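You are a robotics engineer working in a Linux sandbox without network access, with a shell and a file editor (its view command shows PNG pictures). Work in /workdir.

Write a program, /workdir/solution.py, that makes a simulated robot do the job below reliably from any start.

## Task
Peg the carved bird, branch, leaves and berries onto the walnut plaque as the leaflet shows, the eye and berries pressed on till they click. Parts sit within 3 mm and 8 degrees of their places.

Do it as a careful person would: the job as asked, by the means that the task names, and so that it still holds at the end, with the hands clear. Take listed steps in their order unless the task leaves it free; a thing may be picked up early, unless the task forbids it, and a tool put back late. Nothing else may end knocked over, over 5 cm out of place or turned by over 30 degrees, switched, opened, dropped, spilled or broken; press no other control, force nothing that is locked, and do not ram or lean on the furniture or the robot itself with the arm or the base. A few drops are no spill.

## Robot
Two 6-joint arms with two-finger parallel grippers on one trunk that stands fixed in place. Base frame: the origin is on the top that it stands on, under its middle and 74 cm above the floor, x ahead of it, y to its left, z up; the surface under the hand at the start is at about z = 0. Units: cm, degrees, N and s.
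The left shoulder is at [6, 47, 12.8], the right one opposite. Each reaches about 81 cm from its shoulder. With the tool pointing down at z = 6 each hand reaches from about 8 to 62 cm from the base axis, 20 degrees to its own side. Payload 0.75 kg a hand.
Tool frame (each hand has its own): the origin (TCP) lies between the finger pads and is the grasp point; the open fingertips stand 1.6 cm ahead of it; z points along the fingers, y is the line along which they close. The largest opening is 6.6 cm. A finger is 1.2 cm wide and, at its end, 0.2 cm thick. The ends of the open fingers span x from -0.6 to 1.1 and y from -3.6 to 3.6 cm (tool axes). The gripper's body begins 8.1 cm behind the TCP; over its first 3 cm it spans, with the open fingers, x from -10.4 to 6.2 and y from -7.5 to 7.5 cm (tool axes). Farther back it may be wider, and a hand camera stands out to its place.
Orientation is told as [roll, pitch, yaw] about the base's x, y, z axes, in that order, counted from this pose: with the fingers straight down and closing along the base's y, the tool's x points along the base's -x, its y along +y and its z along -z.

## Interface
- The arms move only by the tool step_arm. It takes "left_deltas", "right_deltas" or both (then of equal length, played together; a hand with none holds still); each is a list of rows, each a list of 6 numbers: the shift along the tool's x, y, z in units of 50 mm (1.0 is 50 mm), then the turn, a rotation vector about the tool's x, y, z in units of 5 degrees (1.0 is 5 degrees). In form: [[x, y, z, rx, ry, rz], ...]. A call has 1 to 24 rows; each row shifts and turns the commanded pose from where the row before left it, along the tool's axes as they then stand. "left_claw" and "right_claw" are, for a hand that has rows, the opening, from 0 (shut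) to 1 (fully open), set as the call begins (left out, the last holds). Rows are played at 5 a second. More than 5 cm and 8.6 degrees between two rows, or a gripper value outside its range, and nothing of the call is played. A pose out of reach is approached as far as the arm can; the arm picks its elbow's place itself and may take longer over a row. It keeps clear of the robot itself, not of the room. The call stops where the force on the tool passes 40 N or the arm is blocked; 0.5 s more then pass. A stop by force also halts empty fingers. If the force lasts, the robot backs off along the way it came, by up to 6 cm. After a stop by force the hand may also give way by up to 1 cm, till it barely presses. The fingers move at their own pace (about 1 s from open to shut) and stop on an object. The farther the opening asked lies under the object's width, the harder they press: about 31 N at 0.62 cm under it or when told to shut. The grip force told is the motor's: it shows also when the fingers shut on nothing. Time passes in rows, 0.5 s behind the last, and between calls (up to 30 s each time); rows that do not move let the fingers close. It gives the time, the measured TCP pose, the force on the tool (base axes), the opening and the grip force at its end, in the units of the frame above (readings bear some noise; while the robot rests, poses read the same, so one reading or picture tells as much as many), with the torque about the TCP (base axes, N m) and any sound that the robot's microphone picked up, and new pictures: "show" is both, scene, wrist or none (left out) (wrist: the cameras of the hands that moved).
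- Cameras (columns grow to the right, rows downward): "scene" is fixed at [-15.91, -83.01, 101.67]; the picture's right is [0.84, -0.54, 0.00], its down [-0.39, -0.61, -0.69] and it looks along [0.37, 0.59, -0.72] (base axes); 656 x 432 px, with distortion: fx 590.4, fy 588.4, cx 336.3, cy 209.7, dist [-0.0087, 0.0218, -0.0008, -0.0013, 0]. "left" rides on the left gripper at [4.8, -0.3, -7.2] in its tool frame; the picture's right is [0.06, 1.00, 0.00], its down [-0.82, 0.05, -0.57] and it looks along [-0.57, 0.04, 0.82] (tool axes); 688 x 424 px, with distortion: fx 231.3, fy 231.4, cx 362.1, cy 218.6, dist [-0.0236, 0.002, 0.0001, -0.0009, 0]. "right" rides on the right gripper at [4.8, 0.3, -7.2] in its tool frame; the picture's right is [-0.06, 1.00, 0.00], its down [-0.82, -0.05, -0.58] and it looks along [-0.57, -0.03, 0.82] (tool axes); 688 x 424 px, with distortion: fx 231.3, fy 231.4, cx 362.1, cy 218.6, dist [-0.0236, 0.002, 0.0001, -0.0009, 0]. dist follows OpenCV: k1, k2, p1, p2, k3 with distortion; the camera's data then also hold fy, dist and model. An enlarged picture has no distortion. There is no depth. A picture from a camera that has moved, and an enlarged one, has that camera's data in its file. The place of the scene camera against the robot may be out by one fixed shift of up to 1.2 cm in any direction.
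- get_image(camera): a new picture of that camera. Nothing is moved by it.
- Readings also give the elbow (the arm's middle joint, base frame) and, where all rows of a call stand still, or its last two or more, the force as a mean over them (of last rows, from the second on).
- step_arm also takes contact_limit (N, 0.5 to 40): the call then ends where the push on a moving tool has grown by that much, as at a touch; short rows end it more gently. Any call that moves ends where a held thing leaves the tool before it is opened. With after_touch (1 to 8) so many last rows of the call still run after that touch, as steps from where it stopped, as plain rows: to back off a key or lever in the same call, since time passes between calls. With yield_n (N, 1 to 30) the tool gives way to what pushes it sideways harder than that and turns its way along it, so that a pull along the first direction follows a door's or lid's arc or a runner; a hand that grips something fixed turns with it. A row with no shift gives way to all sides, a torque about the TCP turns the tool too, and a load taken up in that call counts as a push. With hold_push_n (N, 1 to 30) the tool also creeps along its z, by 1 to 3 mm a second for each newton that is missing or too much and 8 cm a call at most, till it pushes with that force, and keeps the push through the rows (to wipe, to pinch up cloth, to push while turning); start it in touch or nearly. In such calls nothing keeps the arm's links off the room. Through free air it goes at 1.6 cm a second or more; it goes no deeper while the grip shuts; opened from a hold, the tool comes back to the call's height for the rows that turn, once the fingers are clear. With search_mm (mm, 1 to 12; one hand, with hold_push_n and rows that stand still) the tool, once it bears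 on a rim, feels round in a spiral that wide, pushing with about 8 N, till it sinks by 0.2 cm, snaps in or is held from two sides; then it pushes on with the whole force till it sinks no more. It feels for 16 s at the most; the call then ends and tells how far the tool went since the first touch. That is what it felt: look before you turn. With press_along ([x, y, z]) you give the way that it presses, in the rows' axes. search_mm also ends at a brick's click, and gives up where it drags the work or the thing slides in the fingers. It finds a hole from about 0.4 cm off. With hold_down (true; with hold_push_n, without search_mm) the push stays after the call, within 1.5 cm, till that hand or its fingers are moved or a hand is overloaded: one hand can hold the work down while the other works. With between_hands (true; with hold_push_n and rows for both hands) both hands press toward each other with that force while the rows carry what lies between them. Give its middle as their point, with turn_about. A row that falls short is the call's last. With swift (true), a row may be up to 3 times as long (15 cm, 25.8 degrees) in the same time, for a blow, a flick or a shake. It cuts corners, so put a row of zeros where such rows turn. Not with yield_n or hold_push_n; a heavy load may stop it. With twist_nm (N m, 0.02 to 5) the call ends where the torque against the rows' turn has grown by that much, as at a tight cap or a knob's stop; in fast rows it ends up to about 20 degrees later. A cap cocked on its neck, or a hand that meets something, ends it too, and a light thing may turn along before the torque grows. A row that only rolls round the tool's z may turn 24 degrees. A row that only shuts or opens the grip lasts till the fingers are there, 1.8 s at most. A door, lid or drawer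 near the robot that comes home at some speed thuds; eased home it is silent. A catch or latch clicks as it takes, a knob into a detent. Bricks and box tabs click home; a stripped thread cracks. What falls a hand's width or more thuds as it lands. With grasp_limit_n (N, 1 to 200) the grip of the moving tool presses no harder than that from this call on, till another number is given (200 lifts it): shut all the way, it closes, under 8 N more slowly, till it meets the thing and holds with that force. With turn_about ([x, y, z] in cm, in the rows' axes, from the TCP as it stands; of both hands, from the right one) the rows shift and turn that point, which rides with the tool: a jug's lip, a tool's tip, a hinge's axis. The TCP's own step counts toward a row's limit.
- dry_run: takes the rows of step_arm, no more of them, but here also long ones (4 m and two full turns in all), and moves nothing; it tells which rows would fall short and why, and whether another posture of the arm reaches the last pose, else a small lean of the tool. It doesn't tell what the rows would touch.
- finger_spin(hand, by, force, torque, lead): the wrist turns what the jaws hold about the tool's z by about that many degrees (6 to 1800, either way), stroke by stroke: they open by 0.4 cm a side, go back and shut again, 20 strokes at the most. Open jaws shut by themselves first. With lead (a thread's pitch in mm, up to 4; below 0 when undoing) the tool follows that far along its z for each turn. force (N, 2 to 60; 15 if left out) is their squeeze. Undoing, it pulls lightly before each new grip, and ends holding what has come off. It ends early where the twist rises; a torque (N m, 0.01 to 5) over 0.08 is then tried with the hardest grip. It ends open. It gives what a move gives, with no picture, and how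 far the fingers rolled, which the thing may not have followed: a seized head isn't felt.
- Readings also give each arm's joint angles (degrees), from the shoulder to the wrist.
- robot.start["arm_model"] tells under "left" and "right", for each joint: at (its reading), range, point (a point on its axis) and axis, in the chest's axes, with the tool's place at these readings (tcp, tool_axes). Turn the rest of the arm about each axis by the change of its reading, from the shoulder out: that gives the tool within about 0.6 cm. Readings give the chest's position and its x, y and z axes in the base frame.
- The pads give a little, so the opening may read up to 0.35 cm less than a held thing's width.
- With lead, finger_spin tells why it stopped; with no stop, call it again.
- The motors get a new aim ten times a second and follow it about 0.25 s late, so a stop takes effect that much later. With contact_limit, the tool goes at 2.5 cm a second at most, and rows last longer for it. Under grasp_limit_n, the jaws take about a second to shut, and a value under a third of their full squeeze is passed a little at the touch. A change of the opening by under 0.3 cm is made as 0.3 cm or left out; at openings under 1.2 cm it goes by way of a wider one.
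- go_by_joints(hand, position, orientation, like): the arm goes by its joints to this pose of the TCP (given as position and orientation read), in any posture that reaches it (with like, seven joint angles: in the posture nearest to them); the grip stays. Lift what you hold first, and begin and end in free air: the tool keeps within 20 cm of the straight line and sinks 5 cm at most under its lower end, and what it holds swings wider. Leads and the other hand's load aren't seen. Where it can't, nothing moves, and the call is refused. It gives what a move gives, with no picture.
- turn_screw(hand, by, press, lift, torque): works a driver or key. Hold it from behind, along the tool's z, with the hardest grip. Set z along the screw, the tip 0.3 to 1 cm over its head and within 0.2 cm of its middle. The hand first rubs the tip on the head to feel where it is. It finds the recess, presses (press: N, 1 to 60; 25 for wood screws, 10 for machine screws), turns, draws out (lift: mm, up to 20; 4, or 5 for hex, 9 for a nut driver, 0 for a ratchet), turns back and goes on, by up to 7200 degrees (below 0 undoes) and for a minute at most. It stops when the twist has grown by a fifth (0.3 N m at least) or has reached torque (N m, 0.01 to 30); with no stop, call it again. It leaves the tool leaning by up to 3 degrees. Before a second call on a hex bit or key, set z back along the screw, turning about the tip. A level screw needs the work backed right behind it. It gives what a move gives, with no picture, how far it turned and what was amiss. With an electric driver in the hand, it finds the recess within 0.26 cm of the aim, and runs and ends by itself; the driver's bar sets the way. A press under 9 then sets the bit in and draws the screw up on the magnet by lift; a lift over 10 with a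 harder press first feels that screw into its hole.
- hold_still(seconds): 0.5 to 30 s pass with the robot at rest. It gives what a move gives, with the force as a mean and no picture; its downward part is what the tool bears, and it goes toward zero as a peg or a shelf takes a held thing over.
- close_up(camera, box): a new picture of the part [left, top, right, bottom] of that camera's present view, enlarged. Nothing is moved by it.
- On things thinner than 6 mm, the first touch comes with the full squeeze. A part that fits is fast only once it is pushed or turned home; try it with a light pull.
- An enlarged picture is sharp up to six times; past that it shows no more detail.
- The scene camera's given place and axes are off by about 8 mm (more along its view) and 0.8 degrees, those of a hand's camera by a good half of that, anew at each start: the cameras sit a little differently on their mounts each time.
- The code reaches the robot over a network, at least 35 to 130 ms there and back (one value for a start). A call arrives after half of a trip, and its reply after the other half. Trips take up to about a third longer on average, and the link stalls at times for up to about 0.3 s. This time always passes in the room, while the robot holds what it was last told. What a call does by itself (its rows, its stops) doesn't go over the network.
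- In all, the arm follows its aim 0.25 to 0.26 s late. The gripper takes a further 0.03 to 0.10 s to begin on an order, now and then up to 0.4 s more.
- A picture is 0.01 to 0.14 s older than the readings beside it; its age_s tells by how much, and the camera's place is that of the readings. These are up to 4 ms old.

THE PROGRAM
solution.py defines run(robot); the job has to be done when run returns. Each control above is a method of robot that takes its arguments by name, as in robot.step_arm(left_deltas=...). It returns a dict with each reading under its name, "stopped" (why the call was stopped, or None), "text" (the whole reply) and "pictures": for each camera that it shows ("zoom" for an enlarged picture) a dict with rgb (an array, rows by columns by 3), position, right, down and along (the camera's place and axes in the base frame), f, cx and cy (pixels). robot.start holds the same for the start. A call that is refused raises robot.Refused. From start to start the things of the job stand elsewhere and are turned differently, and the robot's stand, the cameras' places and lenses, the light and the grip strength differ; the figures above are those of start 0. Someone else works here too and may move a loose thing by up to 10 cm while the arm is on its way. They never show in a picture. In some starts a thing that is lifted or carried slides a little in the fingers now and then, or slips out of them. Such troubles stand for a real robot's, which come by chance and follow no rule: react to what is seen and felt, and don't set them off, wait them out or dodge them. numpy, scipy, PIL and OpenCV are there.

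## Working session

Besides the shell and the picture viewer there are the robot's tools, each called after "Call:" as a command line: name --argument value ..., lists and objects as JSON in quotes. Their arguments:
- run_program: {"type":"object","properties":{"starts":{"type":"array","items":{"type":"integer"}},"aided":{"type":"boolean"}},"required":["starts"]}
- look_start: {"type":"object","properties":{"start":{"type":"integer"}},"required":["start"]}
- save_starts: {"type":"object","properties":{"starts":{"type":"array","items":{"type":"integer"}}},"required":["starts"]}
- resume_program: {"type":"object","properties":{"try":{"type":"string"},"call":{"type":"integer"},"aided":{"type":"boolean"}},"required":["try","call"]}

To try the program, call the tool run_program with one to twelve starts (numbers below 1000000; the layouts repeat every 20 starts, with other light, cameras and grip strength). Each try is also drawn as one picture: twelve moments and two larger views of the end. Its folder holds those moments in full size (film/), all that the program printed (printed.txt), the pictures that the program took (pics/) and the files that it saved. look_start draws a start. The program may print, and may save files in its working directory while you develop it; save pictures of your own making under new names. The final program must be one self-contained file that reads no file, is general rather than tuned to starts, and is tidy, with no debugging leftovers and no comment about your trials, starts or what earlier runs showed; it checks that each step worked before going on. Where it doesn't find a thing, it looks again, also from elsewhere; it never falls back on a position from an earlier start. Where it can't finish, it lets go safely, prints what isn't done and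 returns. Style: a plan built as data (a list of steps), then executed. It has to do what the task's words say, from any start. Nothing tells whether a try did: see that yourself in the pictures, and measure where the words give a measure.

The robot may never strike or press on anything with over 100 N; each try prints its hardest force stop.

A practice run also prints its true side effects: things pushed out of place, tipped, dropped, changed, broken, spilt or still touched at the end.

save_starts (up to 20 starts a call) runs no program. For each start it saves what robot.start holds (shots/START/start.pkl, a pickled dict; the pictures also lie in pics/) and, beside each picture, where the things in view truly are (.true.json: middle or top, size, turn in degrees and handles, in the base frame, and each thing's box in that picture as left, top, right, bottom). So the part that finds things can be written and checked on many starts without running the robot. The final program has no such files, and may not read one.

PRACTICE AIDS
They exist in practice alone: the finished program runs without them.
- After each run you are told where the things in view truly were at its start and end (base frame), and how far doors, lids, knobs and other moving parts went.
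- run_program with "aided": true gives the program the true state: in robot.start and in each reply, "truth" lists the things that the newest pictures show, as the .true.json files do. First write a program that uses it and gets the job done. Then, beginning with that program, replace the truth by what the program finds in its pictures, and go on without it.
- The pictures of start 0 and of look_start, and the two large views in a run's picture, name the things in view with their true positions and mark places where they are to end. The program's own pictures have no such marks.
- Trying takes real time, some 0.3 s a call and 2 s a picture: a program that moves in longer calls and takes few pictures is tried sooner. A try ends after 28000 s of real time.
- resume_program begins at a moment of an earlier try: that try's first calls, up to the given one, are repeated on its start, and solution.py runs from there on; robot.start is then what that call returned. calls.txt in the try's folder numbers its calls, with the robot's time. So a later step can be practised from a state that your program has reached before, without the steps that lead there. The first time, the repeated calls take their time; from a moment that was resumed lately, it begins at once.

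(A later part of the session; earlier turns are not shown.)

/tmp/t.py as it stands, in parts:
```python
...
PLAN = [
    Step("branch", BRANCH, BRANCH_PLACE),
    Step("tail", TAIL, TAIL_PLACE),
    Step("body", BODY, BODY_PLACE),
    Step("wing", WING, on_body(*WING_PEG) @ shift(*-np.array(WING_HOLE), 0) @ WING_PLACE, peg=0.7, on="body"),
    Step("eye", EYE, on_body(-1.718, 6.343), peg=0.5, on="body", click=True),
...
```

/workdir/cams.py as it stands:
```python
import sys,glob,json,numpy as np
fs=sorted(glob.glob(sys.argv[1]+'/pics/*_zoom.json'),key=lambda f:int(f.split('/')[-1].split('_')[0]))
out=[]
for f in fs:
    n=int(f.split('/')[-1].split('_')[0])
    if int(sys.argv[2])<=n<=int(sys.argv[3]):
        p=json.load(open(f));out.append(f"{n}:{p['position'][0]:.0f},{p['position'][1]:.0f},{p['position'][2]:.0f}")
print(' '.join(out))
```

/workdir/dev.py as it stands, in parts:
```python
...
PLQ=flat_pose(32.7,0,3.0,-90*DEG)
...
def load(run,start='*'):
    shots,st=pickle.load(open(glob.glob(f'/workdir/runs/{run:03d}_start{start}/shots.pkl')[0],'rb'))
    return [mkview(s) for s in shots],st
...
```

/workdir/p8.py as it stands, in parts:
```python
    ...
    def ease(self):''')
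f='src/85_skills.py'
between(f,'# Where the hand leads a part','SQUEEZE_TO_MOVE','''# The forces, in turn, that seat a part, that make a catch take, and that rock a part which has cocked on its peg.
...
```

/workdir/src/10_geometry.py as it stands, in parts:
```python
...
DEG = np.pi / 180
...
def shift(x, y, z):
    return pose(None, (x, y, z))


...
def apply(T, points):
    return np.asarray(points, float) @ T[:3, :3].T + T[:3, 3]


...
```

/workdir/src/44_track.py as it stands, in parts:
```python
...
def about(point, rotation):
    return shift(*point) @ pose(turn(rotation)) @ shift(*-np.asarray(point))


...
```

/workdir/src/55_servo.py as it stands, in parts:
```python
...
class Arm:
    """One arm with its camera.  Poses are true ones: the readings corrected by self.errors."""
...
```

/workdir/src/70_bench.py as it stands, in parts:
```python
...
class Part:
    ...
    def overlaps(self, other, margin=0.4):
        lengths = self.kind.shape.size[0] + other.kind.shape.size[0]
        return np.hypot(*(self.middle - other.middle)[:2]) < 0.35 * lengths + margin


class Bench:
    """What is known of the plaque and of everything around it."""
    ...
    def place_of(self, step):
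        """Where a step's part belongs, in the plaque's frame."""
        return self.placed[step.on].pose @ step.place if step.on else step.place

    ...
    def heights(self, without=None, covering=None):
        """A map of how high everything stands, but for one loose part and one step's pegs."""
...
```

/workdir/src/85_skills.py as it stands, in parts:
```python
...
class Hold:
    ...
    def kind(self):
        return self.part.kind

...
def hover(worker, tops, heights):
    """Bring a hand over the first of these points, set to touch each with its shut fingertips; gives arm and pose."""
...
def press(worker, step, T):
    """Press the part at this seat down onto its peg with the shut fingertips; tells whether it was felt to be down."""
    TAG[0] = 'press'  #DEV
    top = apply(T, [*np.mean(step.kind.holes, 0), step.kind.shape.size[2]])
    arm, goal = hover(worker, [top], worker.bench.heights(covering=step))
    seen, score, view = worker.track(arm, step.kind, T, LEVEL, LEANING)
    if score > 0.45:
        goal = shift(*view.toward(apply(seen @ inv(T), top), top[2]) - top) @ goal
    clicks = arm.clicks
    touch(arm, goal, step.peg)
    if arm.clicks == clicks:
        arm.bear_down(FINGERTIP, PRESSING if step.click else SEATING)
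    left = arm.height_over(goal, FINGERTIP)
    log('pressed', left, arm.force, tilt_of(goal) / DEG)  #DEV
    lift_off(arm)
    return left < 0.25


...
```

Call:
run_program --starts '[141,142,143,144,145,146,147,148,149,150,151,152]'

```text
start 141: the program ran to its end; ended at 926 s after 871 calls; force stops 0; side effects: none; picture: runs/062_start141/film.png
truly, at the start (base frame, cm): carved branch middle [49.1, 5.8, 2.0], turned 74.0 degrees; carved bird body middle [18.9, 21.7, 2.1], turned -76.0 degrees; carved tail middle [29.1, 37.1, 1.4], turned -112.0 degrees; carved wing middle [36.5, 33.1, 1.9], turned 22.0 degrees; carved leaf middle [20.5, -21.4, 2.0], turned 156.0 degrees; carved leaf middle [16.4, -29.8, 0.8], turned -53.0 degrees; carved leaf middle [17.2, -12.3, 0.8], turned 163.0 degrees; carved leaf middle [30.6, -27.5, 2.0], turned -5.0 degrees; carved leaf middle [47.2, -11.7, 2.0], turned 100.0 degrees; eye bead middle [40.6, 18.3, 1.7], turned -22.0 degrees; wooden berry middle [42.6, -16.4, 2.0], turned 37.0 degrees; wooden berry middle [41.4, -25.6, 2.0], turned 25.0 degrees; wooden berry middle [37.9, -29.9, 2.0], turned 108.0 degrees; walnut plaque middle [32.7, 0.0, 2.6], turned -90.0 degrees; bird plaque project board middle [36.2, 0.0, 1.0], turned -90.0 degrees; leaflet middle [63.5, 0.0, 13.3], turned -90.0 degrees
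truly, at the end (base frame, cm): carved branch middle [28.7, 5.5, 3.8], turned -90.0 degrees; carved bird body middle [35.5, 0.9, 4.2], turned -89.0 degrees; carved tail middle [28.3, -2.4, 3.8], turned -90.0 degrees; carved wing middle [34.0, -0.3, 5.3], turned -89.0 degrees; carved leaf middle [33.7, -9.5, 3.8], turned -79.0 degrees; carved leaf middle [27.7, -9.3, 3.8], turned -125.0 degrees; carved leaf middle [38.1, -6.2, 3.8], turned -39.0 degrees; carved leaf middle [32.6, 8.0, 3.8], turned 71.0 degrees; carved leaf middle [37.6, 8.5, 3.8], turned 41.0 degrees; eye bead middle [38.9, 1.8, 5.1], turned -114.0 degrees; wooden berry middle [25.8, 5.0, 3.8], turned 110.0 degrees; wooden berry middle [33.9, -4.7, 3.8], turned 146.0 degrees; wooden berry middle [30.5, -5.4, 3.8], turned 5.0 degrees; duster middle [28.5, -44.2, 1.9], its own corners [[37.2, -44.5, 0.1], [25.9, -50.6, 0.1], [28.7, -39.4, 0.1], [35.0, -42.8, 3.6]], 17% lying open; walnut plaque middle [32.6, 0.0, 2.6], turned -90.0 degrees; bird plaque project board middle [36.2, 0.0, 1.0], turned -90.0 degrees
Setback with the wing: the part was not seen clearly from the hand.
Setback with the berry 1: the part has slid too far in the fingers.
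All parts are on the plaque.

start 142: the program ran to its end; ended at 998 s after 854 calls; force stops 0; side effects: none; picture: runs/062_start142/film.png
truly, at the start (base frame, cm): carved branch middle [49.3, 17.9, 2.0], turned 76.0 degrees; carved bird body middle [14.8, 5.6, 1.2], turned 94.0 degrees; carved tail middle [25.9, 29.4, 2.0], turned -44.0 degrees; carved wing middle [51.1, 28.4, 1.9], turned 67.0 degrees; carved leaf middle [15.8, -16.6, 0.8], turned 129.0 degrees; carved leaf middle [25.1, -22.9, 2.0], turned 105.0 degrees; carved leaf middle [16.5, -6.0, 0.8], turned -72.0 degrees; carved leaf middle [26.7, -30.3, 2.0], turned -85.0 degrees; carved leaf middle [49.2, -6.8, 2.0], turned 8.0 degrees; eye bead middle [39.6, 15.7, 1.7], turned -104.0 degrees; wooden berry middle [50.7, -17.2, 2.0], turned -101.0 degrees; wooden berry middle [41.6, -29.5, 2.0], turned -164.0 degrees; wooden berry middle [48.0, -31.2, 2.0], turned -54.0 degrees; walnut plaque middle [32.7, 0.0, 2.6], turned -90.0 degrees; bird plaque project board middle [36.2, 0.0, 1.0], turned -90.0 degrees; leaflet middle [63.5, 0.0, 13.3], turned -90.0 degrees
truly, at the end (base frame, cm): carved branch middle [28.8, 5.6, 3.8], turned -90.0 degrees; carved bird body middle [35.5, 1.0, 4.2], turned -90.0 degrees; carved tail middle [28.2, -2.2, 3.8], turned -89.0 degrees; carved wing middle [34.0, -0.3, 5.3], turned -90.0 degrees; carved leaf middle [33.7, -9.3, 3.8], turned -80.0 degrees; carved leaf middle [38.1, -6.1, 3.8], turned -40.0 degrees; carved leaf middle [27.6, -9.2, 3.8], turned -125.0 degrees; carved leaf middle [32.6, 8.1, 3.8], turned 70.0 degrees; carved leaf middle [37.7, 8.5, 3.8], turned 40.0 degrees; eye bead middle [39.0, 1.8, 5.1],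 turned 111.0 degrees; wooden berry middle [30.5, -5.3, 3.8], turned 5.0 degrees; wooden berry middle [25.8, 5.1, 3.8], turned 41.0 degrees; wooden berry middle [33.9, -4.6, 3.8], turned 66.0 degrees; duster middle [28.5, -44.2, 1.9], its own corners [[37.2, -44.5, 0.1], [25.9, -50.6, 0.1], [28.7, -39.4, 0.1], [35.0, -42.8, 3.6]], 17% lying open; walnut plaque middle [32.6, 0.1, 2.6], turned -90.0 degrees; bird plaque project board middle [36.2, 0.0, 1.0], turned -90.0 degrees
Setback with the tail: the fingertips cannot get at the part.
All parts are on the plaque.

start 143: the program ran to its end; ended at 880 s after 821 calls; force stops 0; side effects: none; picture: runs/062_start143/film.png
truly, at the start (base frame, cm): carved branch middle [47.3, -1.5, 2.0], turned -110.0 degrees; carved bird body middle [16.0, 19.7, 1.8], turned 101.0 degrees; carved tail middle [20.7, 31.5, 2.0], turned 124.0 degrees; carved wing middle [47.9, 26.5, 1.9], turned 162.0 degrees; carved leaf middle [17.5, -8.1, 0.8], turned 64.0 degrees; carved leaf middle [16.6, -20.9, 0.8], turned -66.0 degrees; carved leaf middle [26.1, -17.2, 2.0], turned -85.0 degrees; carved leaf middle [17.2, -26.8, 0.8], turned -169.0 degrees; carved leaf middle [38.8, -20.3, 2.0], turned 43.0 degrees; eye bead middle [51.1, 13.7, 1.7], turned 39.0 degrees; wooden berry middle [43.5, -15.4, 2.0], turned -32.0 degrees; wooden berry middle [37.5, -26.0, 2.0], turned -139.0 degrees; wooden berry middle [38.5, -30.2, 2.0], turned -113.0 degrees; walnut plaque middle [32.7, 0.0, 2.6], turned -90.0 degrees; bird plaque project board middle [36.2, 0.0, 1.0], turned -90.0 degrees; leaflet middle [64.0, 3.2, 13.3], turned -91.0 degrees
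truly, at the end (base frame, cm): carved branch middle [28.8, 5.5, 3.8], turned -89.0 degrees; carved bird body middle [35.5, 1.0, 4.2], turned -89.0 degrees; carved tail middle [28.4, -2.4, 3.8], turned -89.0 degrees; carved wing middle [34.1, -0.2, 5.3], turned -89.0 degrees; carved leaf middle [33.9, -9.4, 3.8], turned -79.0 degrees; carved leaf middle [27.9, -9.2, 3.8], turned -124.0 degrees; carved leaf middle [32.7, 8.1, 3.8], turned 71.0 degrees; carved leaf middle [38.3, -6.1, 3.8], turned -39.0 degrees; carved leaf middle [37.6, 8.5, 3.8], turned 40.0 degrees; eye bead middle [39.0, 1.8, 5.1], turned -64.0 degrees; wooden berry middle [25.9, 5.0, 3.8], turned -81.0 degrees; wooden berry middle [34.0, -4.6, 3.8], turned -20.0 degrees; wooden berry middle [30.6, -5.4, 3.8], turned 86.0 degrees; duster middle [28.5, -44.2, 1.9], its own corners [[37.2, -44.5, 0.1], [25.9, -50.6, 0.1], [28.7, -39.4, 0.1], [34.9, -42.9, 3.6]], 17% lying open; yellow plug middle [11.5, -65.3, 0.7], turned -90.0 degrees; walnut plaque middle [32.7, 0.1, 2.6], turned -89.0 degrees
Setback with the berry 3: the part has slid too far in the fingers.
Setback with the berry 3: the part has slid too far in the fingers.
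All parts are on the plaque.

start 144: the program ran to its end; ended at 706 s after 661 calls; force stops 0; side effects: none; picture: runs/062_start144/film.png
truly, at the start (base frame, cm): carved branch middle [47.4, 1.1, 2.0], turned -98.0 degrees; carved bird body middle [16.1, 16.6, 1.2], turned 140.0 degrees; carved tail middle [20.7, 29.3, 2.0], turned -72.0 degrees; carved wing middle [48.2, 25.0, 1.9], turned 45.0 degrees; carved leaf middle [21.9, -16.5, 2.0], turned -169.0 degrees; carved leaf middle [18.8, -7.7, 1.5], turned 13.0 degrees; carved leaf middle [29.2, -20.9, 2.0], turned 155.0 degrees; carved leaf middle [22.9, -30.5, 2.0], turned -59.0 degrees; carved leaf middle [46.5, -12.5, 2.0], turned -31.0 degrees; eye bead middle [42.0, 17.4, 1.7], turned -170.0 degrees; wooden berry middle [35.7, -21.1, 2.0], turned -1.0 degrees; wooden berry middle [41.6, -28.6, 2.0], turned -157.0 degrees; wooden berry middle [33.2, -27.3, 2.0], turned -58.0 degrees; walnut plaque middle [32.7, 0.0, 2.6], turned -90.0 degrees; bird plaque project board middle [36.2, 0.0, 1.0], turned -90.0 degrees; leaflet middle [64.2, -1.3, 13.3], turned -90.0 degrees
truly, at the end (base frame, cm): carved branch middle [28.9, 5.6, 3.8], turned -90.0 degrees; carved bird body middle [35.6, 1.0, 4.2], turned -90.0 degrees; carved tail middle [28.4, -2.3, 3.8], turned -92.0 degrees; carved wing middle [34.2, -0.3, 5.3], turned -91.0 degrees; carved leaf middle [32.8, 8.1, 3.8], turned 70.0 degrees; carved leaf middle [27.8, -9.1, 3.8], turned -125.0 degrees; carved leaf middle [33.8, -9.3, 3.8], turned -80.0 degrees; carved leaf middle [38.3, -6.1, 3.8], turned -40.0 degrees; carved leaf middle [37.8, 8.5, 3.8], turned 40.0 degrees; eye bead middle [39.1, 1.8, 5.1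], turned 93.0 degrees; wooden berry middle [26.0, 5.1, 3.8], turned 12.0 degrees; wooden berry middle [30.6, -5.3, 3.8], turned -111.0 degrees; wooden berry middle [34.0, -4.6, 3.8], turned 66.0 degrees; duster middle [28.5, -44.2, 1.9], its own corners [[37.2, -44.5, 0.1], [25.9, -50.6, 0.1], [28.7, -39.4, 0.1], [35.0, -42.8, 3.6]], 17% lying open; walnut plaque middle [32.8, 0.1, 2.6], turned -90.0 degrees; bird plaque project board middle [36.2, 0.0, 1.0], turned -90.0 degrees
All parts are on the plaque.

start 145: the program ran to its end; ended at 940 s after 802 calls; force stops 1, the hardest at 40 N; side effects: none; picture: runs/062_start145/film.png
truly, at the start (base frame, cm): carved branch middle [49.1, -0.3, 2.0], turned 88.0 degrees; carved bird body middle [18.7, 19.3, 1.9], turned -9.0 degrees; carved tail middle [28.1, 27.1, 2.0], turned 126.0 degrees; carved wing middle [41.4, 32.1, 1.9], turned -92.0 degrees; carved leaf middle [25.0, -29.0, 2.0], turned -71.0 degrees; carved leaf middle [31.0, -17.4, 2.0], turned -56.0 degrees; carved leaf middle [18.6, -6.7, 0.8], turned -96.0 degrees; carved leaf middle [16.6, -30.6, 0.8], turned -64.0 degrees; carved leaf middle [37.8, -15.7, 2.0], turned 175.0 degrees; eye bead middle [43.3, 15.8, 1.7], turned 81.0 degrees; wooden berry middle [50.2, -16.8, 2.0], turned -52.0 degrees; wooden berry middle [36.5, -27.1, 2.0], turned 16.0 degrees; wooden berry middle [33.1, -32.9, 2.0], turned -79.0 degrees; walnut plaque middle [32.7, 0.0, 2.6], turned -90.0 degrees; bird plaque project board middle [36.2, 0.0, 1.0], turned -90.0 degrees; leaflet middle [63.5, 0.0, 13.3], turned -90.0 degrees
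truly, at the end (base frame, cm): carved branch middle [28.8, 5.4, 3.8], turned -90.0 degrees; carved bird body middle [35.5, 0.8, 4.2], turned -89.0 degrees; carved tail middle [28.2, -2.4, 3.8], turned -90.0 degrees; carved wing middle [34.0, -0.5, 5.3], turned -90.0 degrees; carved leaf middle [37.7, 8.3, 3.8], turned 40.0 degrees; carved leaf middle [32.7, 7.9, 3.8], turned 70.0 degrees; carved leaf middle [27.6, -9.4, 3.8], turned -125.0 degrees; carved leaf middle [33.7, -9.5, 3.8], turned -80.0 degrees; carved leaf middle [38.1, -6.3, 3.8], turned -40.0 degrees; eye bead middle [38.9, 1.7, 5.1], turned 5.0 degrees; wooden berry middle [25.8, 4.9, 3.8], turned -9.0 degrees; wooden berry middle [33.8, -4.8, 3.8], turned 131.0 degrees; wooden berry middle [30.4, -5.5, 3.8], turned 178.0 degrees; duster middle [28.5, -44.2, 1.9], its own corners [[37.2, -44.5, 0.1], [25.9, -50.6, 0.1], [28.7, -39.4, 0.1], [35.0, -42.8, 3.6]], 17% lying open; walnut plaque middle [32.6, -0.1, 2.6], turned -90.0 degrees; bird plaque project board middle [36.2, 0.0, 1.0], turned -90.0 degrees
All parts are on the plaque.

start 146: the program ran to its end; ended at 877 s after 768 calls; force stops 0; side effects: none; picture: runs/062_start146/film.png
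truly, at the start (base frame, cm): carved branch middle [47.5, 3.2, 2.0], turned -104.0 degrees; carved bird body middle [26.3, 19.8, 2.4], turned 165.0 degrees; carved tail middle [31.4, 31.2, 2.0], turned 177.0 degrees; carved wing middle [45.3, 25.6, 1.9], turned -168.0 degrees; carved leaf middle [16.1, -32.4, 0.8], turned 177.0 degrees; carved leaf middle [28.9, -31.4, 2.0], turned -98.0 degrees; carved leaf middle [18.7, -16.4, 1.5], turned -15.0 degrees; carved leaf middle [48.9, -6.2, 2.0], turned -155.0 degrees; eye bead middle [37.5, 21.3, 1.7], turned 175.0 degrees; wooden berry middle [47.0, -11.4, 2.0], turned -103.0 degrees; wooden berry middle [48.3, -23.4, 2.0], turned -117.0 degrees; wooden berry middle [39.4, -25.1, 2.0], turned 54.0 degrees; walnut plaque middle [32.7, 0.0, 2.6], turned -90.0 degrees; bird plaque project board middle [36.2, 0.0, 1.0], turned -90.0 degrees; leaflet middle [63.5, 0.0, 13.3], turned -90.0 degrees; duster middle [28.5, -44.2, 1.9], its own corners [[37.2, -44.5, 0.1], [25.9, -50.6, 0.1], [28.7, -39.4, 0.1], [34.9, -42.8, 3.6]], 17% lying open
truly, at the end (base frame, cm): carved branch middle [28.9, 5.5, 3.8], turned -90.0 degrees; carved bird body middle [35.5, 0.9, 4.2], turned -89.0 degrees; carved tail middle [28.3, -2.3, 3.8], turned -90.0 degrees; carved wing middle [34.1, -0.4, 5.3], turned -90.0 degrees; carved leaf middle [33.8, -9.4, 3.8], turned -80.0 degrees; carved leaf middle [37.7, 8.4, 3.8], turned 40.0 degrees; carved leaf middle [27.7, -9.3, 3.8], turned -125.0 degrees; carved leaf middle [38.2, -6.2, 3.8], turned -41.0 degrees; carved leaf middle [32.7, 8.0, 3.8], turned 70.0 degrees; eye bead middle [39.0, 1.7, 5.1], turned 87.0 degrees; wooden berry middle [30.5, -5.4, 3.8], turned -43.0 degrees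; wooden berry middle [33.9, -4.7, 3.8], turned -60.0 degrees; wooden berry middle [25.9, 5.0, 3.8], turned 69.0 degrees; duster middle [28.5, -44.2, 1.9], its own corners [[37.2, -44.5, 0.1], [25.9, -50.6, 0.1], [28.7, -39.4, 0.1], [34.9, -42.8, 3.6]], 17% lying open; walnut plaque middle [32.7, 0.0, 2.6], turned -90.0 degrees; bird plaque project board middle [36.2, 0.0, 1.0], turned -90.0 degrees
All parts are on the plaque.

start 147: the program ran to its end; ended at 893 s after 798 calls; force stops 0; side effects: none; picture: runs/062_start147/film.png
truly, at the start (base frame, cm): carved branch middle [48.1, 3.6, 2.0], turned -120.0 degrees; carved bird body middle [15.7, 3.5, 1.7], turned -149.0 degrees; carved tail middle [25.8, 33.6, 2.0], turned 4.0 degrees; carved wing middle [37.6, 25.7, 1.9], turned 8.0 degrees; carved leaf middle [15.0, -28.8, 0.8], turned 132.0 degrees; carved leaf middle [23.0, -29.7, 2.0], turned -121.0 degrees; carved leaf middle [28.7, -22.1, 2.0], turned -27.0 degrees; carved leaf middle [20.9, -17.1, 2.0], turned 132.0 degrees; carved leaf middle [37.7, -20.5, 2.0], turned -85.0 degrees; eye bead middle [50.7, 17.3, 1.7], turned -13.0 degrees; wooden berry middle [48.1, -15.7, 2.0], turned 150.0 degrees; wooden berry middle [56.6, -27.2, 0.8], turned -68.0 degrees; walnut plaque middle [32.7, 0.0, 2.6], turned -90.0 degrees; bird plaque project board middle [36.2, 0.0, 1.0], turned -90.0 degrees; leaflet middle [63.5, 0.0, 13.3], turned -90.0 degrees; duster middle [28.5, -44.2, 1.9], its own corners [[37.2, -44.5, 0.1], [25.9, -50.6, 0.1], [28.7, -39.4, 0.1], [34.9, -42.8, 3.7]], 17% lying open
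truly, at the end (base frame, cm): carved branch middle [28.8, 5.4, 3.8], turned -90.0 degrees; carved bird body middle [35.4, 0.8, 4.2], turned -89.0 degrees; carved tail middle [28.2, -2.4, 3.8], turned -90.0 degrees; carved wing middle [34.0, -0.5, 5.3], turned -90.0 degrees; carved leaf middle [27.5, -9.3, 3.8], turned -125.0 degrees; carved leaf middle [37.6, 8.3, 3.8], turned 40.0 degrees; carved leaf middle [32.6, 7.9, 3.8], turned 70.0 degrees; carved leaf middle [33.6, -9.5, 3.8], turned -80.0 degrees; carved leaf middle [38.0, -6.3, 3.8], turned -40.0 degrees; eye bead middle [38.9, 1.6, 5.1], turned -116.0 degrees; wooden berry middle [25.8, 4.9, 3.8], turned -91.0 degrees; wooden berry middle [33.8, -4.8, 3.8], turned -20.0 degrees; wooden berry middle [30.4, -5.5, 3.8], turned -113.0 degrees; duster middle [28.5, -44.2, 1.9], its own corners [[37.2, -44.5, 0.1], [25.9, -50.6, 0.1], [28.7, -39.4, 0.1], [34.9, -42.8, 3.7]], 17% lying open; walnut plaque middle [32.6, -0.1, 2.6], turned -90.0 degrees; bird plaque project board middle [36.2, 0.0, 1.0], turned -90.0 degrees
Setback with the leaf 5: the fingertips cannot get at the part.
All parts are on the plaque.

start 148: the program ran to its end; ended at 924 s after 799 calls; force stops 0; side effects: none; picture: runs/062_start148/film.png
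truly, at the start (base frame, cm): carved branch middle [48.9, -3.3, 2.0], turned -82.0 degrees; carved bird body middle [22.2, 22.8, 2.4], turned -17.0 degrees; carved tail middle [30.1, 37.0, 1.7], turned -20.0 degrees; carved wing middle [42.1, 35.4, 1.9], turned -152.0 degrees; carved leaf middle [15.4, -28.8, 0.8], turned -64.0 degrees; carved leaf middle [25.5, -32.2, 2.0], turned 13.0 degrees; carved leaf middle [22.9, -18.0, 2.0], turned -155.0 degrees; carved leaf middle [17.2, -7.9, 0.8], turned 112.0 degrees; carved leaf middle [34.4, -17.0, 2.0], turned -85.0 degrees; eye bead middle [44.8, 19.6, 1.7], turned -90.0 degrees; wooden berry middle [42.7, -19.8, 2.0], turned -135.0 degrees; wooden berry middle [54.1, -32.0, 0.8], turned -91.0 degrees; wooden berry middle [32.8, -26.3, 2.0], turned 155.0 degrees; walnut plaque middle [32.7, 0.0, 2.6], turned -90.0 degrees; bird plaque project board middle [36.2, 0.0, 1.0], turned -90.0 degrees; leaflet middle [63.6, -5.8, 13.3], turned -90.0 degrees
truly, at the end (base frame, cm): carved branch middle [28.9, 5.6, 3.8], turned -90.0 degrees; carved bird body middle [35.6, 0.9, 4.2], turned -90.0 degrees; carved tail middle [28.3, -2.3, 3.8], turned -90.0 degrees; carved wing middle [34.2, -0.3, 5.3], turned -90.0 degrees; carved leaf middle [27.7, -9.2, 3.8], turned -124.0 degrees; carved leaf middle [37.8, 8.5, 3.8], turned 40.0 degrees; carved leaf middle [33.7, -9.4, 3.8], turned -80.0 degrees; carved leaf middle [38.2, -6.2, 3.8], turned -41.0 degrees; carved leaf middle [32.8, 8.1, 3.8], turned 70.0 degrees; eye bead middle [39.1, 1.7, 5.1], turned -163.0 degrees; wooden berry middle [25.9, 5.1, 3.8], turned 79.0 degrees; wooden berry middle [30.5, -5.3, 3.8], turned 88.0 degrees; wooden berry middle [33.9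, -4.6, 3.8], turned -84.0 degrees; duster middle [28.5, -44.2, 1.9], its own corners [[37.2, -44.5, 0.1], [25.9, -50.6, 0.1], [28.7, -39.4, 0.1], [34.9, -42.8, 3.6]], 17% lying open; yellow plug middle [11.5, -65.3, 0.7], turned -90.0 degrees; walnut plaque middle [32.7, 0.1, 2.6], turned -90.0 degrees
All parts are on the plaque.

start 149: the program ran to its end; ended at 884 s after 794 calls; force stops 0; side effects: none; picture: runs/062_start149/film.png
truly, at the start (base frame, cm): carved branch middle [47.4, 1.0, 2.0], turned -98.0 degrees; carved bird body middle [27.3, 21.3, 2.4], turned -108.0 degrees; carved tail middle [17.7, 31.6, 0.8], turned 27.0 degrees; carved wing middle [49.4, 22.3, 1.9], turned -61.0 degrees; carved leaf middle [18.0, -4.8, 1.4], turned 33.0 degrees; carved leaf middle [15.4, -15.7, 0.8], turned -125.0 degrees; carved leaf middle [24.9, -30.4, 2.0], turned -84.0 degrees; carved leaf middle [24.7, -17.4, 2.0], turned -130.0 degrees; carved leaf middle [39.7, -17.7, 2.0], turned -117.0 degrees; eye bead middle [37.4, 16.7, 1.7], turned 13.0 degrees; wooden berry middle [45.6, -11.2, 2.0], turned -138.0 degrees; wooden berry middle [42.1, -34.9, 2.0], turned -116.0 degrees; wooden berry middle [50.5, -29.3, 2.0], turned -30.0 degrees; walnut plaque middle [32.7, 0.0, 2.6], turned -90.0 degrees; bird plaque project board middle [36.2, 0.0, 1.0], turned -90.0 degrees; duster middle [28.5, -44.2, 1.9], its own corners [[37.2, -44.5, 0.1], [25.9, -50.6, 0.1], [28.7, -39.4, 0.1], [34.9, -42.9, 3.6]], 17% lying open
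truly, at the end (base frame, cm): carved branch middle [29.0, 5.6, 3.8], turned -90.0 degrees; carved bird body middle [35.6, 1.0, 4.2], turned -89.0 degrees; carved tail middle [28.4, -2.2, 3.8], turned -90.0 degrees; carved wing middle [34.2, -0.3, 5.3], turned -89.0 degrees; carved leaf middle [27.8, -9.2, 3.8], turned -125.0 degrees; carved leaf middle [33.8, -9.3, 3.8], turned -80.0 degrees; carved leaf middle [38.2, -6.1, 3.8], turned -40.0 degrees; carved leaf middle [37.8, 8.5, 3.8], turned 40.0 degrees; carved leaf middle [32.8, 8.1, 3.8], turned 70.0 degrees; eye bead middle [39.1, 1.8, 5.1], turned -78.0 degrees; wooden berry middle [26.0, 5.1, 3.8], turned 75.0 degrees; wooden berry middle [30.6, -5.3, 3.8], turned -47.0 degrees; wooden berry middle [34.0, -4.6, 3.8], turned 81.0 degrees; duster middle [28.5, -44.2, 1.9], its own corners [[37.2, -44.5, 0.1], [25.9, -50.6, 0.1], [28.7, -39.4, 0.1], [34.9, -42.9, 3.6]], 17% lying open; yellow plug middle [11.5, -65.3, 0.7], turned -90.0 degrees; walnut plaque middle [32.8, 0.1, 2.6], turned -90.0 degrees
All parts are on the plaque.

start 150: the program ran to its end; ended at 826 s after 770 calls; force stops 0; side effects: none; picture: runs/062_start150/film.png
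truly, at the start (base frame, cm): carved branch middle [47.8, 1.9, 2.0], turned 75.0 degrees; carved bird body middle [30.2, 21.3, 2.4], turned -84.0 degrees; carved wing middle [46.1, 29.8, 1.9], turned 2.0 degrees; carved leaf middle [30.2, -21.0, 2.0], turned 139.0 degrees; carved leaf middle [20.5, -17.0, 2.0], turned 123.0 degrees; carved leaf middle [18.5, -10.3, 0.8], turned 130.0 degrees; carved leaf middle [18.7, -24.0, 0.8], turned -66.0 degrees; carved leaf middle [41.9, -19.5, 2.0], turned -30.0 degrees; eye bead middle [48.5, -7.2, 1.7], turned 41.0 degrees; wooden berry middle [46.8, -19.0, 2.0], turned -94.0 degrees; wooden berry middle [49.3, -30.7, 2.0], turned 169.0 degrees; wooden berry middle [37.6, -33.4, 2.0], turned -136.0 degrees; walnut plaque middle [32.7, 0.0, 2.6], turned -90.0 degrees; bird plaque project board middle [36.2, 0.0, 1.0], turned -90.0 degrees; leaflet middle [64.1, -2.2, 13.3], turned -91.0 degrees; duster middle [28.5, -44.2, 1.9], its own corners [[37.2, -44.5, 0.1], [25.9, -50.6, 0.1], [28.7, -39.4, 0.1], [34.9, -42.9, 3.6]], 17% lying open
truly, at the end (base frame, cm): carved branch middle [28.9, 5.6, 3.8], turned -90.0 degrees; carved bird body middle [35.6, 1.0, 4.2], turned -89.0 degrees; carved tail middle [28.3, -2.3, 3.8], turned -90.0 degrees; carved wing middle [34.1, -0.3, 5.3], turned -90.0 degrees; carved leaf middle [37.7, 8.5, 3.8], turned 40.0 degrees; carved leaf middle [38.3, -6.2, 3.8], turned -40.0 degrees; carved leaf middle [33.8, -9.3, 3.8], turned -79.0 degrees; carved leaf middle [27.8, -9.2, 3.8], turned -124.0 degrees; carved leaf middle [32.7, 8.1, 3.8], turned 70.0 degrees; eye bead middle [39.0, 1.9, 5.1], turned 61.0 degrees; wooden berry middle [25.9, 5.0, 3.8], turned 75.0 degrees; wooden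 berry middle [30.6, -5.3, 3.8], turned -123.0 degrees; wooden berry middle [34.0, -4.6, 3.8], turned -11.0 degrees; duster middle [28.5, -44.2, 1.9], its own corners [[37.2, -44.5, 0.1], [25.9, -50.6, 0.1], [28.7, -39.4, 0.1], [34.9, -42.9, 3.6]], 17% lying open; walnut plaque middle [32.8, 0.1, 2.6], turned -90.0 degrees; bird plaque project board middle [36.2, 0.0, 1.0], turned -90.0 degrees
Setback with the berry 3: the part was not seen clearly from the hand.
All parts are on the plaque.

start 151: the program ran to its end; ended at 1003 s after 882 calls; force stops 0; side effects: none; picture: runs/062_start151/film.png
truly, at the start (base frame, cm): carved branch middle [47.6, 18.6, 2.0], turned 78.0 degrees; carved bird body middle [15.6, 8.2, 1.2], turned 99.0 degrees; carved tail middle [23.7, 29.3, 2.0], turned -46.0 degrees; carved wing middle [47.6, 29.9, 1.9], turned -54.0 degrees; carved leaf middle [18.3, -7.8, 0.8], turned -84.0 degrees; carved leaf middle [30.3, -30.1, 2.0], turned -11.0 degrees; carved leaf middle [16.6, -31.2, 0.8], turned -154.0 degrees; carved leaf middle [18.5, -19.8, 0.8], turned -67.0 degrees; carved leaf middle [32.5, -19.2, 2.0], turned -85.0 degrees; eye bead middle [50.6, 1.3, 1.7], turned -67.0 degrees; wooden berry middle [49.6, -18.9, 2.0], turned 177.0 degrees; wooden berry middle [43.5, -35.8, 2.0], turned 79.0 degrees; wooden berry middle [39.8, -24.6, 2.0], turned -37.0 degrees; walnut plaque middle [32.7, 0.0, 2.6], turned -90.0 degrees; bird plaque project board middle [36.2, 0.0, 1.0], turned -90.0 degrees; leaflet middle [63.6, 1.7, 13.3], turned -90.0 degrees
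truly, at the end (base frame, cm): carved branch middle [28.8, 5.5, 3.8], turned -90.0 degrees; carved bird body middle [35.5, 0.9, 4.2], turned -89.0 degrees; carved tail middle [28.3, -2.4, 3.8], turned -89.0 degrees; carved wing middle [34.0, -0.4, 5.3], turned -89.0 degrees; carved leaf middle [33.7, -9.5, 3.8], turned -80.0 degrees; carved leaf middle [37.6, 8.4, 3.8], turned 40.0 degrees; carved leaf middle [38.1, -6.2, 3.8], turned -41.0 degrees; carved leaf middle [27.7, -9.3, 3.8], turned -125.0 degrees; carved leaf middle [32.6, 8.0, 3.8], turned 70.0 degrees; eye bead middle [38.9, 1.8, 5.1], turned -24.0 degrees; wooden berry middle [33.9, -4.7, 3.8], turned 148.0 degrees; wooden berry middle [30.5, -5.4, 3.8], turned 146.0 degrees; wooden berry middle [25.8, 4.9, 3.8], turned 171.0 degrees; duster middle [28.5, -44.2, 1.9], its own corners [[37.2, -44.5, 0.1], [25.9, -50.6, 0.1], [28.7, -39.4, 0.1], [35.0, -42.8, 3.6]], 17% lying open; yellow plug middle [11.5, -65.3, 0.7], turned -90.0 degrees; walnut plaque middle [32.7, 0.0, 2.6], turned -90.0 degrees
Setback with the body: the arm was stopped (stopped in row 6 (left hand): the held thing left the tool; the commanded pose is now the measured one).
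Setback with the body: the arm was stopped (stopped in row 7 (left hand): the held thing left the tool; the commanded pose is now the measured one).
All parts are on the plaque.

start 152: the program ran to its end; ended at 885 s after 804 calls; force stops 0; side effects: none; picture: runs/062_start152/film.png
truly, at the start (base frame, cm): carved branch middle [49.1, -19.2, 2.0], turned -85.0 degrees; carved bird body middle [28.0, 21.4, 2.4], turned -171.0 degrees; carved tail middle [30.7, 31.8, 2.0], turned -15.0 degrees; carved wing middle [47.7, 35.1, 1.9], turned -13.0 degrees; carved leaf middle [18.8, -9.3, 0.8], turned -85.0 degrees; carved leaf middle [24.7, -29.5, 2.0], turned -98.0 degrees; carved leaf middle [15.8, -24.2, 0.8], turned 50.0 degrees; carved leaf middle [23.7, -17.3, 2.0], turned -121.0 degrees; carved leaf middle [32.8, -20.8, 2.0], turned 28.0 degrees; eye bead middle [38.1, 19.0, 1.7], turned 167.0 degrees; wooden berry middle [47.0, -6.6, 2.0], turned -108.0 degrees; wooden berry middle [45.6, -33.1, 2.0], turned -56.0 degrees; wooden berry middle [33.0, -26.8, 2.0], turned 85.0 degrees; walnut plaque middle [32.7, 0.0, 2.6], turned -90.0 degrees; bird plaque project board middle [36.2, 0.0, 1.0], turned -90.0 degrees; leaflet middle [63.9, -0.1, 13.3], turned -89.0 degrees
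truly, at the end (base frame, cm): carved branch middle [28.9, 5.5, 3.8], turned -89.0 degrees; carved bird body middle [35.6, 1.0, 4.2], turned -89.0 degrees; carved tail middle [28.4, -2.4, 3.8], turned -89.0 degrees; carved wing middle [34.2, -0.3, 5.3], turned -85.0 degrees; carved leaf middle [27.8, -9.2, 3.8], turned -124.0 degrees; carved leaf middle [38.2, -6.1, 3.8], turned -39.0 degrees; carved leaf middle [33.9, -9.4, 3.8], turned -80.0 degrees; carved leaf middle [32.7, 8.1, 3.8], turned 71.0 degrees; carved leaf middle [37.7, 8.5, 3.8], turned 40.0 degrees; eye bead middle [39.0, 1.8, 5.1], turned 79.0 degrees; wooden berry middle [34.0, -4.6, 3.8], turned -7.0 degrees; wooden berry middle [30.6, -5.4, 3.8], turned 21.0 degrees; wooden berry middle [25.9, 5.0, 3.8], turned 92.0 degrees; duster middle [28.5, -44.2, 1.9], its own corners [[37.2, -44.5, 0.1], [25.9, -50.6, 0.1], [28.7, -39.4, 0.1], [34.9, -42.9, 3.6]], 17% lying open; yellow plug middle [11.5, -65.3, 0.7], turned -90.0 degrees; walnut plaque middle [32.8, 0.0, 2.6], turned -89.0 degrees
All parts are on the plaque.
```

```bash
cd /workdir && grep -n "def heights" -A32 src/70_bench.py; grep -n "def note_placed" -A12 src/70_bench.py; grep -n "^def strain" -A22 src/75_grips.py; python cams.py runs/062_start142 100 260; echo; python cams.py runs/062_start151 170 420; echo; grep -vE "s (step_arm|close_up)$" runs/062_start145/calls.txt runs/062_start151/calls.txt | head
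```

```text
152:    def heights(self, without=None, covering=None):
153-        """A map of how high everything stands, but for one loose part and one step's pegs."""
154-        def corners(left, near, right, far):
155-            return apply(self.plaque, [(left, near, 0), (right, near, 0), (right, far, 0), (left, far, 0)])
156-
157-        things = [(corners(*box[:4]), box[4], 0.15) for box in (BOARD, *CLAMPS, PLAQUE)]
158-        things += [([peg, peg], peg[2], 0.65) for peg in apply(self.plaque, np.reshape(self.pegs(covering), (-1, 3)))]
159-        things += [([spot, spot], DUSTER_HEIGHT, 0.8) for spot in self.duster]
160-        things += [([spot, spot], top, radius) for spot, top, radius in ROBOT_FEET]
161-        things += [([(-20, y), (90, y)], 99, 12) for y in (SIDE_BOUND + 12, -SIDE_BOUND - 12)]
162-        things += [(corners(self.leaflet[0], LEAFLET_FOOT + LEAFLET_LEAN * (z - 1), self.leaflet[1], 42), z, 0.8)
163-                   for z in np.arange(1, LEAFLET_HEIGHT + 2)]
164-        things += [footprint(part.kind, part.pose, 0.35) for part in self.likely_loose() if part is not without]
165-        return height_map(things + self.placed_things())
166-
167-
168-def footprint(kind, T, margin):
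169-    points = apply(T, kind.shape.corners)
170-    outline = points[:len(points) // 3] if T[2, 2] > 0.95 and not kind.round else cv2.convexHull(
171-        points[:, :2].astype(np.float32))[:, 0]
172-    return outline, points[:, 2].max(), margin
173-
174-
175-def height_map(things):
176-    """A map from each thing's outline, its top and the margin to be kept around it."""
177-    grid = np.zeros(MAP_SIZE, np.float32)
178-    for outline, top, margin in sorted(things, key=lambda thing: thing[1]):
179-        cells = np.rint((np.asarray(outline)[:, :2] - MAP_ORIGIN) * MAP_SCALE).astype(np.int32)
180-        cv2.fillPoly(grid, [cells], float(top))
181-        cv2.polylines(grid, [cells], True, float(top), int(2 * margin * MAP_SCALE) + 1)
182-    return grid
183-
184-
67:    def note_placed(self, step, place):
68-        """A step's part now sits at this place of the plaque, and is no longer loose."""
69-        log('DONE', step.name)  #DEV
70-        seated = Part(step.kind, self.plaque @ place)
71-        self.loose = [part for part in self.loose if not (part.kind is step.kind and part.overlaps(seated))]
72-        self.placed[step.name] = Part(step.kind, place)
73-
74-    def note_seen(self, part):
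75-        """A loose part has been made out, so nearby sightings of its kind were sightings of it."""
76-        self.loose = [other for other in self.loose
77-                      if other is part or other.kind is not part.kind or not other.overlaps(part, 1.4)]
78-        self.unclear = [other for other in self.unclear if not other.overlaps(part)]
79-
118:def strain(arm, tool, hull, heights):
119-    """How awkward it is for the arm to come down to this pose; infinite where it cannot."""
120-    if tool[2, 2] > -0.6:
121-        return np.inf
122-    room = room_below(heights, tool, hull)
123-    q, over = (arm.joints_for(shift(0, 0, z) @ tool) if room > 0 else None for z in (0, 3.5))
124-    if q is None or over is None or abs(q - over).max() > 25 * DEG:
125-        return np.inf
126-    stretch, lean, twisted = np.degrees([0.96 - over[2], np.arccos(-tool[2, 2] * 0.9999), abs(q[5])])
127-    straight = max(0, 28 - min(q[4], over[4]) / DEG)
128-    return ((max(0, stretch) / 18) ** 2 + (max(0, lean - 30) / 15) ** 2 + max(0, twisted - 150) / 20
129-            + (straight / 6) ** 2)
130-
131-
132-def best_pose(arm, kind, T, grip, heights):
133-    """The least strain of this grip on a part at this pose, and the part's pose that gives it."""
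134-    def cost(tool):
135-        crowded = room_below(heights, tool, hand_hull(round(grip.width + ROOMY, 1))) < 0
136-        return strain(arm, tool, grip.hull, heights) + 2 * crowded
137-
138-    return min(((cost(option @ grip.tool), option) for option in same_poses(kind, T)), key=lambda choice: choice[0])
139-
140-
100:30,4,14 101:30,4,14 125:30,4,16 126:30,4,16 128:26,31,19 132:28,34,14 151:28,34,13 154:33,0,15 155:33,0,15 157:33,0,14 158:33,0,14 182:33,0,14 184:33,0,14 203:32,0,13 207:32,0,16 208:32,0,16 211:28,-2,21 212:28,-2,21 214:28,-2,21 217:23,-2,16 238:23,-2,16 239:23,-2,16 242:17,6,20 244:22,10,12

170:33,-2,15 171:33,-2,15 173:16,9,21 176:22,12,11 194:22,12,10 199:18,15,22 202:22,12,13 215:22,12,12 221:19,24,21 223:21,22,15 237:21,22,14 240:32,-1,15 241:32,-1,15 244:32,-1,14 245:32,-1,14 263:32,-1,16 264:32,-1,16 266:48,30,20 268:46,26,14 287:46,26,12 289:31,-3,16 290:31,-3,16 292:30,-3,15 293:30,-3,15 330:30,-3,17 331:30,-3,17 333:50,2,17 336:46,6,12 354:46,6,10 356:32,2,14 357:32,2,14 359:32,2,13 360:32,2,13 382:32,2,12 386:32,2,15 388:32,2,15 390:39,-3,18 411:31,-30,18 413:31,-30,16
```

```bash
cd /workdir && cat dev.py | head -20; cat > t_hover.py <<'E'
from dev import *
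import dev
dev.odd=lambda *a:None
class R: start=pickle.load(open('shots/132/start.pkl','rb'))
arms=[Arm(R,s) for s in('left','right')]
class W(Worker):
    def use(s,a): pass
    def fly(s,*a): pass
for i,step in enumerate(PLAN):
    out=[]
    for dz,tilt in ((0,0),(.3,0),(.45,8),(.9,0)):
        b=Bench(PLQ);w=W(arms,b)
        for s in PLAN[:i]: b.placed[s.name]=Part(s.kind,b.place_of(s))
        T=b.plaque@b.place_of(step);own=Part(step.kind,shift(0,0,dz)@T@about([0,0,0],[0,tilt*DEG,0]),1.0);b.loose=[own]
        top=apply(T,[*np.mean(step.kind.holes,0),step.kind.shape.size[2]])
        r=''
        for h in (b.heights(covering=step),b.heights(own,step)):
            try: hover(w,[top],h);r+='y'
            except Setback: r+='N'
        out.append(r)
    print(step.name,out)
E
python t_hover.py
```

```text
import glob,pickle,sys,time
for _f in sorted(glob.glob('/workdir/src/*.py')): exec(compile(open(_f).read(),_f,'exec'))
from scipy.optimize import least_squares
np.set_printoptions(precision=3,suppress=True,linewidth=200)
VERBOSE=0
def log(*a): print(*a)
PLQ=flat_pose(32.7,0,3.0,-90*DEG)
def mkview(s):
    p=dict(s);p['rgb']=cv2.imdecode(s['rgb'],1)[...,::-1];v=View(p);v.s=s;v.tag=s.get('tag');v.hand=s.get('hand')
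    if 'mat' in s: v.mat=s['mat']
    if 'camera' in s: v.camera=s['camera'];v.hidden=finger_mask(v,s['fingers'],s['opening'])
    return v
def load(run,start='*'):
    shots,st=pickle.load(open(glob.glob(f'/workdir/runs/{run:03d}_start{start}/shots.pkl')[0],'rb'))
    return [mkview(s) for s in shots],st
def bgr(v): return np.ascontiguousarray(v.rgb[...,::-1].astype('u1'))
def mont(ims,cols,w=None,out='/workdir/pics/m.png'):
    if w: ims=[cv2.resize(i,(w,int(i.shape[0]*w/i.shape[1])),interpolation=cv2.INTER_AREA) for i in ims]
    h=max(i.shape[0] for i in ims);w=max(i.shape[1] for i in ims)
    ims=[np.pad(i,((0,h-i.shape[0]),(0,w-i.shape[1]),(0,0))) for i in ims]
branch ['yy', 'yy', 'Ny', 'Ny']
tail ['yy', 'yy', 'Ny', 'Ny']
body ['yy', 'yy', 'Ny', 'Ny']
wing ['yy', 'yy', 'Ny', 'Ny']
eye ['yy', 'yy', 'yy', 'Ny']
leaf 1 ['yy', 'yy', 'Ny', 'Ny']
leaf 2 ['yy', 'yy', 'Ny', 'Ny']
leaf 3 ['yy', 'yy', 'Ny', 'Ny']
leaf 4 ['yy', 'yy', 'Ny', 'Ny']
leaf 5 ['yy', 'yy', 'Ny', 'Ny']
berry 1 ['yy', 'yy', 'yy', 'Ny']
berry 2 ['yy', 'yy', 'yy', 'Ny']
berry 3 ['yy', 'yy', 'yy', 'Ny']
```

```bash
cd /workdir && python - <<'E'
p='src/85_skills.py';s=open(p).read()
a='''    arm, goal = hover(worker, [top], worker.bench.heights(covering=step))
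'''
b='''    arm, goal = hover(worker, [top], worker.bench.heights(covering=step))
'''
assert s.count(a)==1
s=s.replace(a,'''    sightings = [part for part in worker.bench.loose if part.kind is step.kind and part.overlaps(Part(step.kind, T))]
    itself = max(sightings, key=lambda part: part.score, default=None)
    arm, goal = hover(worker, [top], worker.bench.heights(itself, step))
''')
open(p,'w').write(s)
E
grep -n "^class Part" -B1 -A22 src/70_bench.py; grep -n "def likely_loose" -A8 src/70_bench.py
cat > t_press.py <<'E'
from dev import *
import dev
dev.odd=lambda *a:None
TAG=['']
class R: start=pickle.load(open('shots/132/start.pkl','rb'))
arms=[Arm(R,s) for s in('left','right')]
class W(Worker):
    def use(s,a): pass
    def fly(s,*a): pass
    def track(s,*a): raise StopIteration
for i,step in enumerate(PLAN):
    r=''
    for dz,tilt in ((None,0),(0,0),(.45,8),(.9,0)):
        b=Bench(PLQ);w=W(arms,b)
        for s in PLAN[:i]: b.placed[s.name]=Part(s.kind,b.place_of(s))
        T=b.plaque@b.place_of(step)
        if dz is not None: b.loose=[Part(step.kind,shift(0,0,dz)@T@about([0,0,0],[0,tilt*DEG,0]),1.0)]
        try: press(w,step,T)
        except StopIteration: r+='y'
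        except Setback: r+='N'
    print(step.name,r,end='; ')
E
python t_press.py; echo; python tidy.py && cp solution.py final_v7.py && diff final_v6.py final_v7.py; awk 'length>120' solution.py | wc -l
```

```text
35-@dataclass(eq=False)
36:class Part:
37-    kind: Kind
38-    pose: np.ndarray
39-    score: float = 1.0
40-    urgent: bool = False     # it has been handled or has strayed, so it comes before the others of its kind
41-
42-    @property
43-    def middle(self):
44-        return apply(self.pose, self.kind.shape.middle)
45-
46-    def overlaps(self, other, margin=0.4):
47-        lengths = self.kind.shape.size[0] + other.kind.shape.size[0]
48-        return np.hypot(*(self.middle - other.middle)[:2]) < 0.35 * lengths + margin
49-
50-
51-class Bench:
52-    """What is known of the plaque and of everything around it."""
53-
54-    def __init__(self, plaque):
55-        self.plaque, self.plaque_lost = plaque, False
56-        self.leaflet = (-28.0, 28.0)     # its two ends along the plaque's x
57-        self.duster = np.zeros((0, 2))
58-        self.loose = []
87:    def likely_loose(self):
88-        """The sightings that are likely to be real: of each kind, no more than are missing."""
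89-        parts = sorted((part for part in self.loose if part.score > 0.4), key=lambda part: -part.score)
90-        return [part for rank, part in enumerate(parts)
91-                if sum(other.kind is part.kind for other in parts[:rank]) < self.missing().count(part.kind)]
92-
93-    def pegs(self, but=None):
94-        """The top of each peg that is still free, in the plaque's frame."""
95-        return [point for step in PLAN

undefined set()
unused set()
unused attrs set()
2214 lines
2014c2014,2016
<     arm, goal = hover(worker, [top], worker.bench.heights(covering=step))
---
>     sightings = [part for part in worker.bench.loose if part.kind is step.kind and part.overlaps(Part(step.kind, T))]
>     itself = max(sightings, key=lambda part: part.score, default=None)
>     arm, goal = hover(worker, [top], worker.bench.heights(itself, step))
0Traceback (most recent call last):
  File "/workdir/t_press.py", line 18, in <module>
    try: press(w,step,T)
         ~~~~~^^^^^^^^^^
  File "/workdir/src/85_skills.py", line 244, in press
    TAG[0] = 'press'  #DEV
    ^^^
NameError: name 'TAG' is not defined. Did you mean: 'LAG'?
```

```bash
cd /workdir && sed -i "s/^TAG=\[''\]/dev.TAG=['']/" t_press.py && python t_press.py; echo; cmp solution.py final_v7.py && echo same
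```

```text
branch yyyy; tail yyyy; body yyyy; wing yyyy; eye yyyy; leaf 1 yyyy; leaf 2 yyyy; leaf 3 yyyy; leaf 4 yyyy; leaf 5 yyyy; berry 1 yyyy; berry 2 yyyy; berry 3 yyyy; 
same
```

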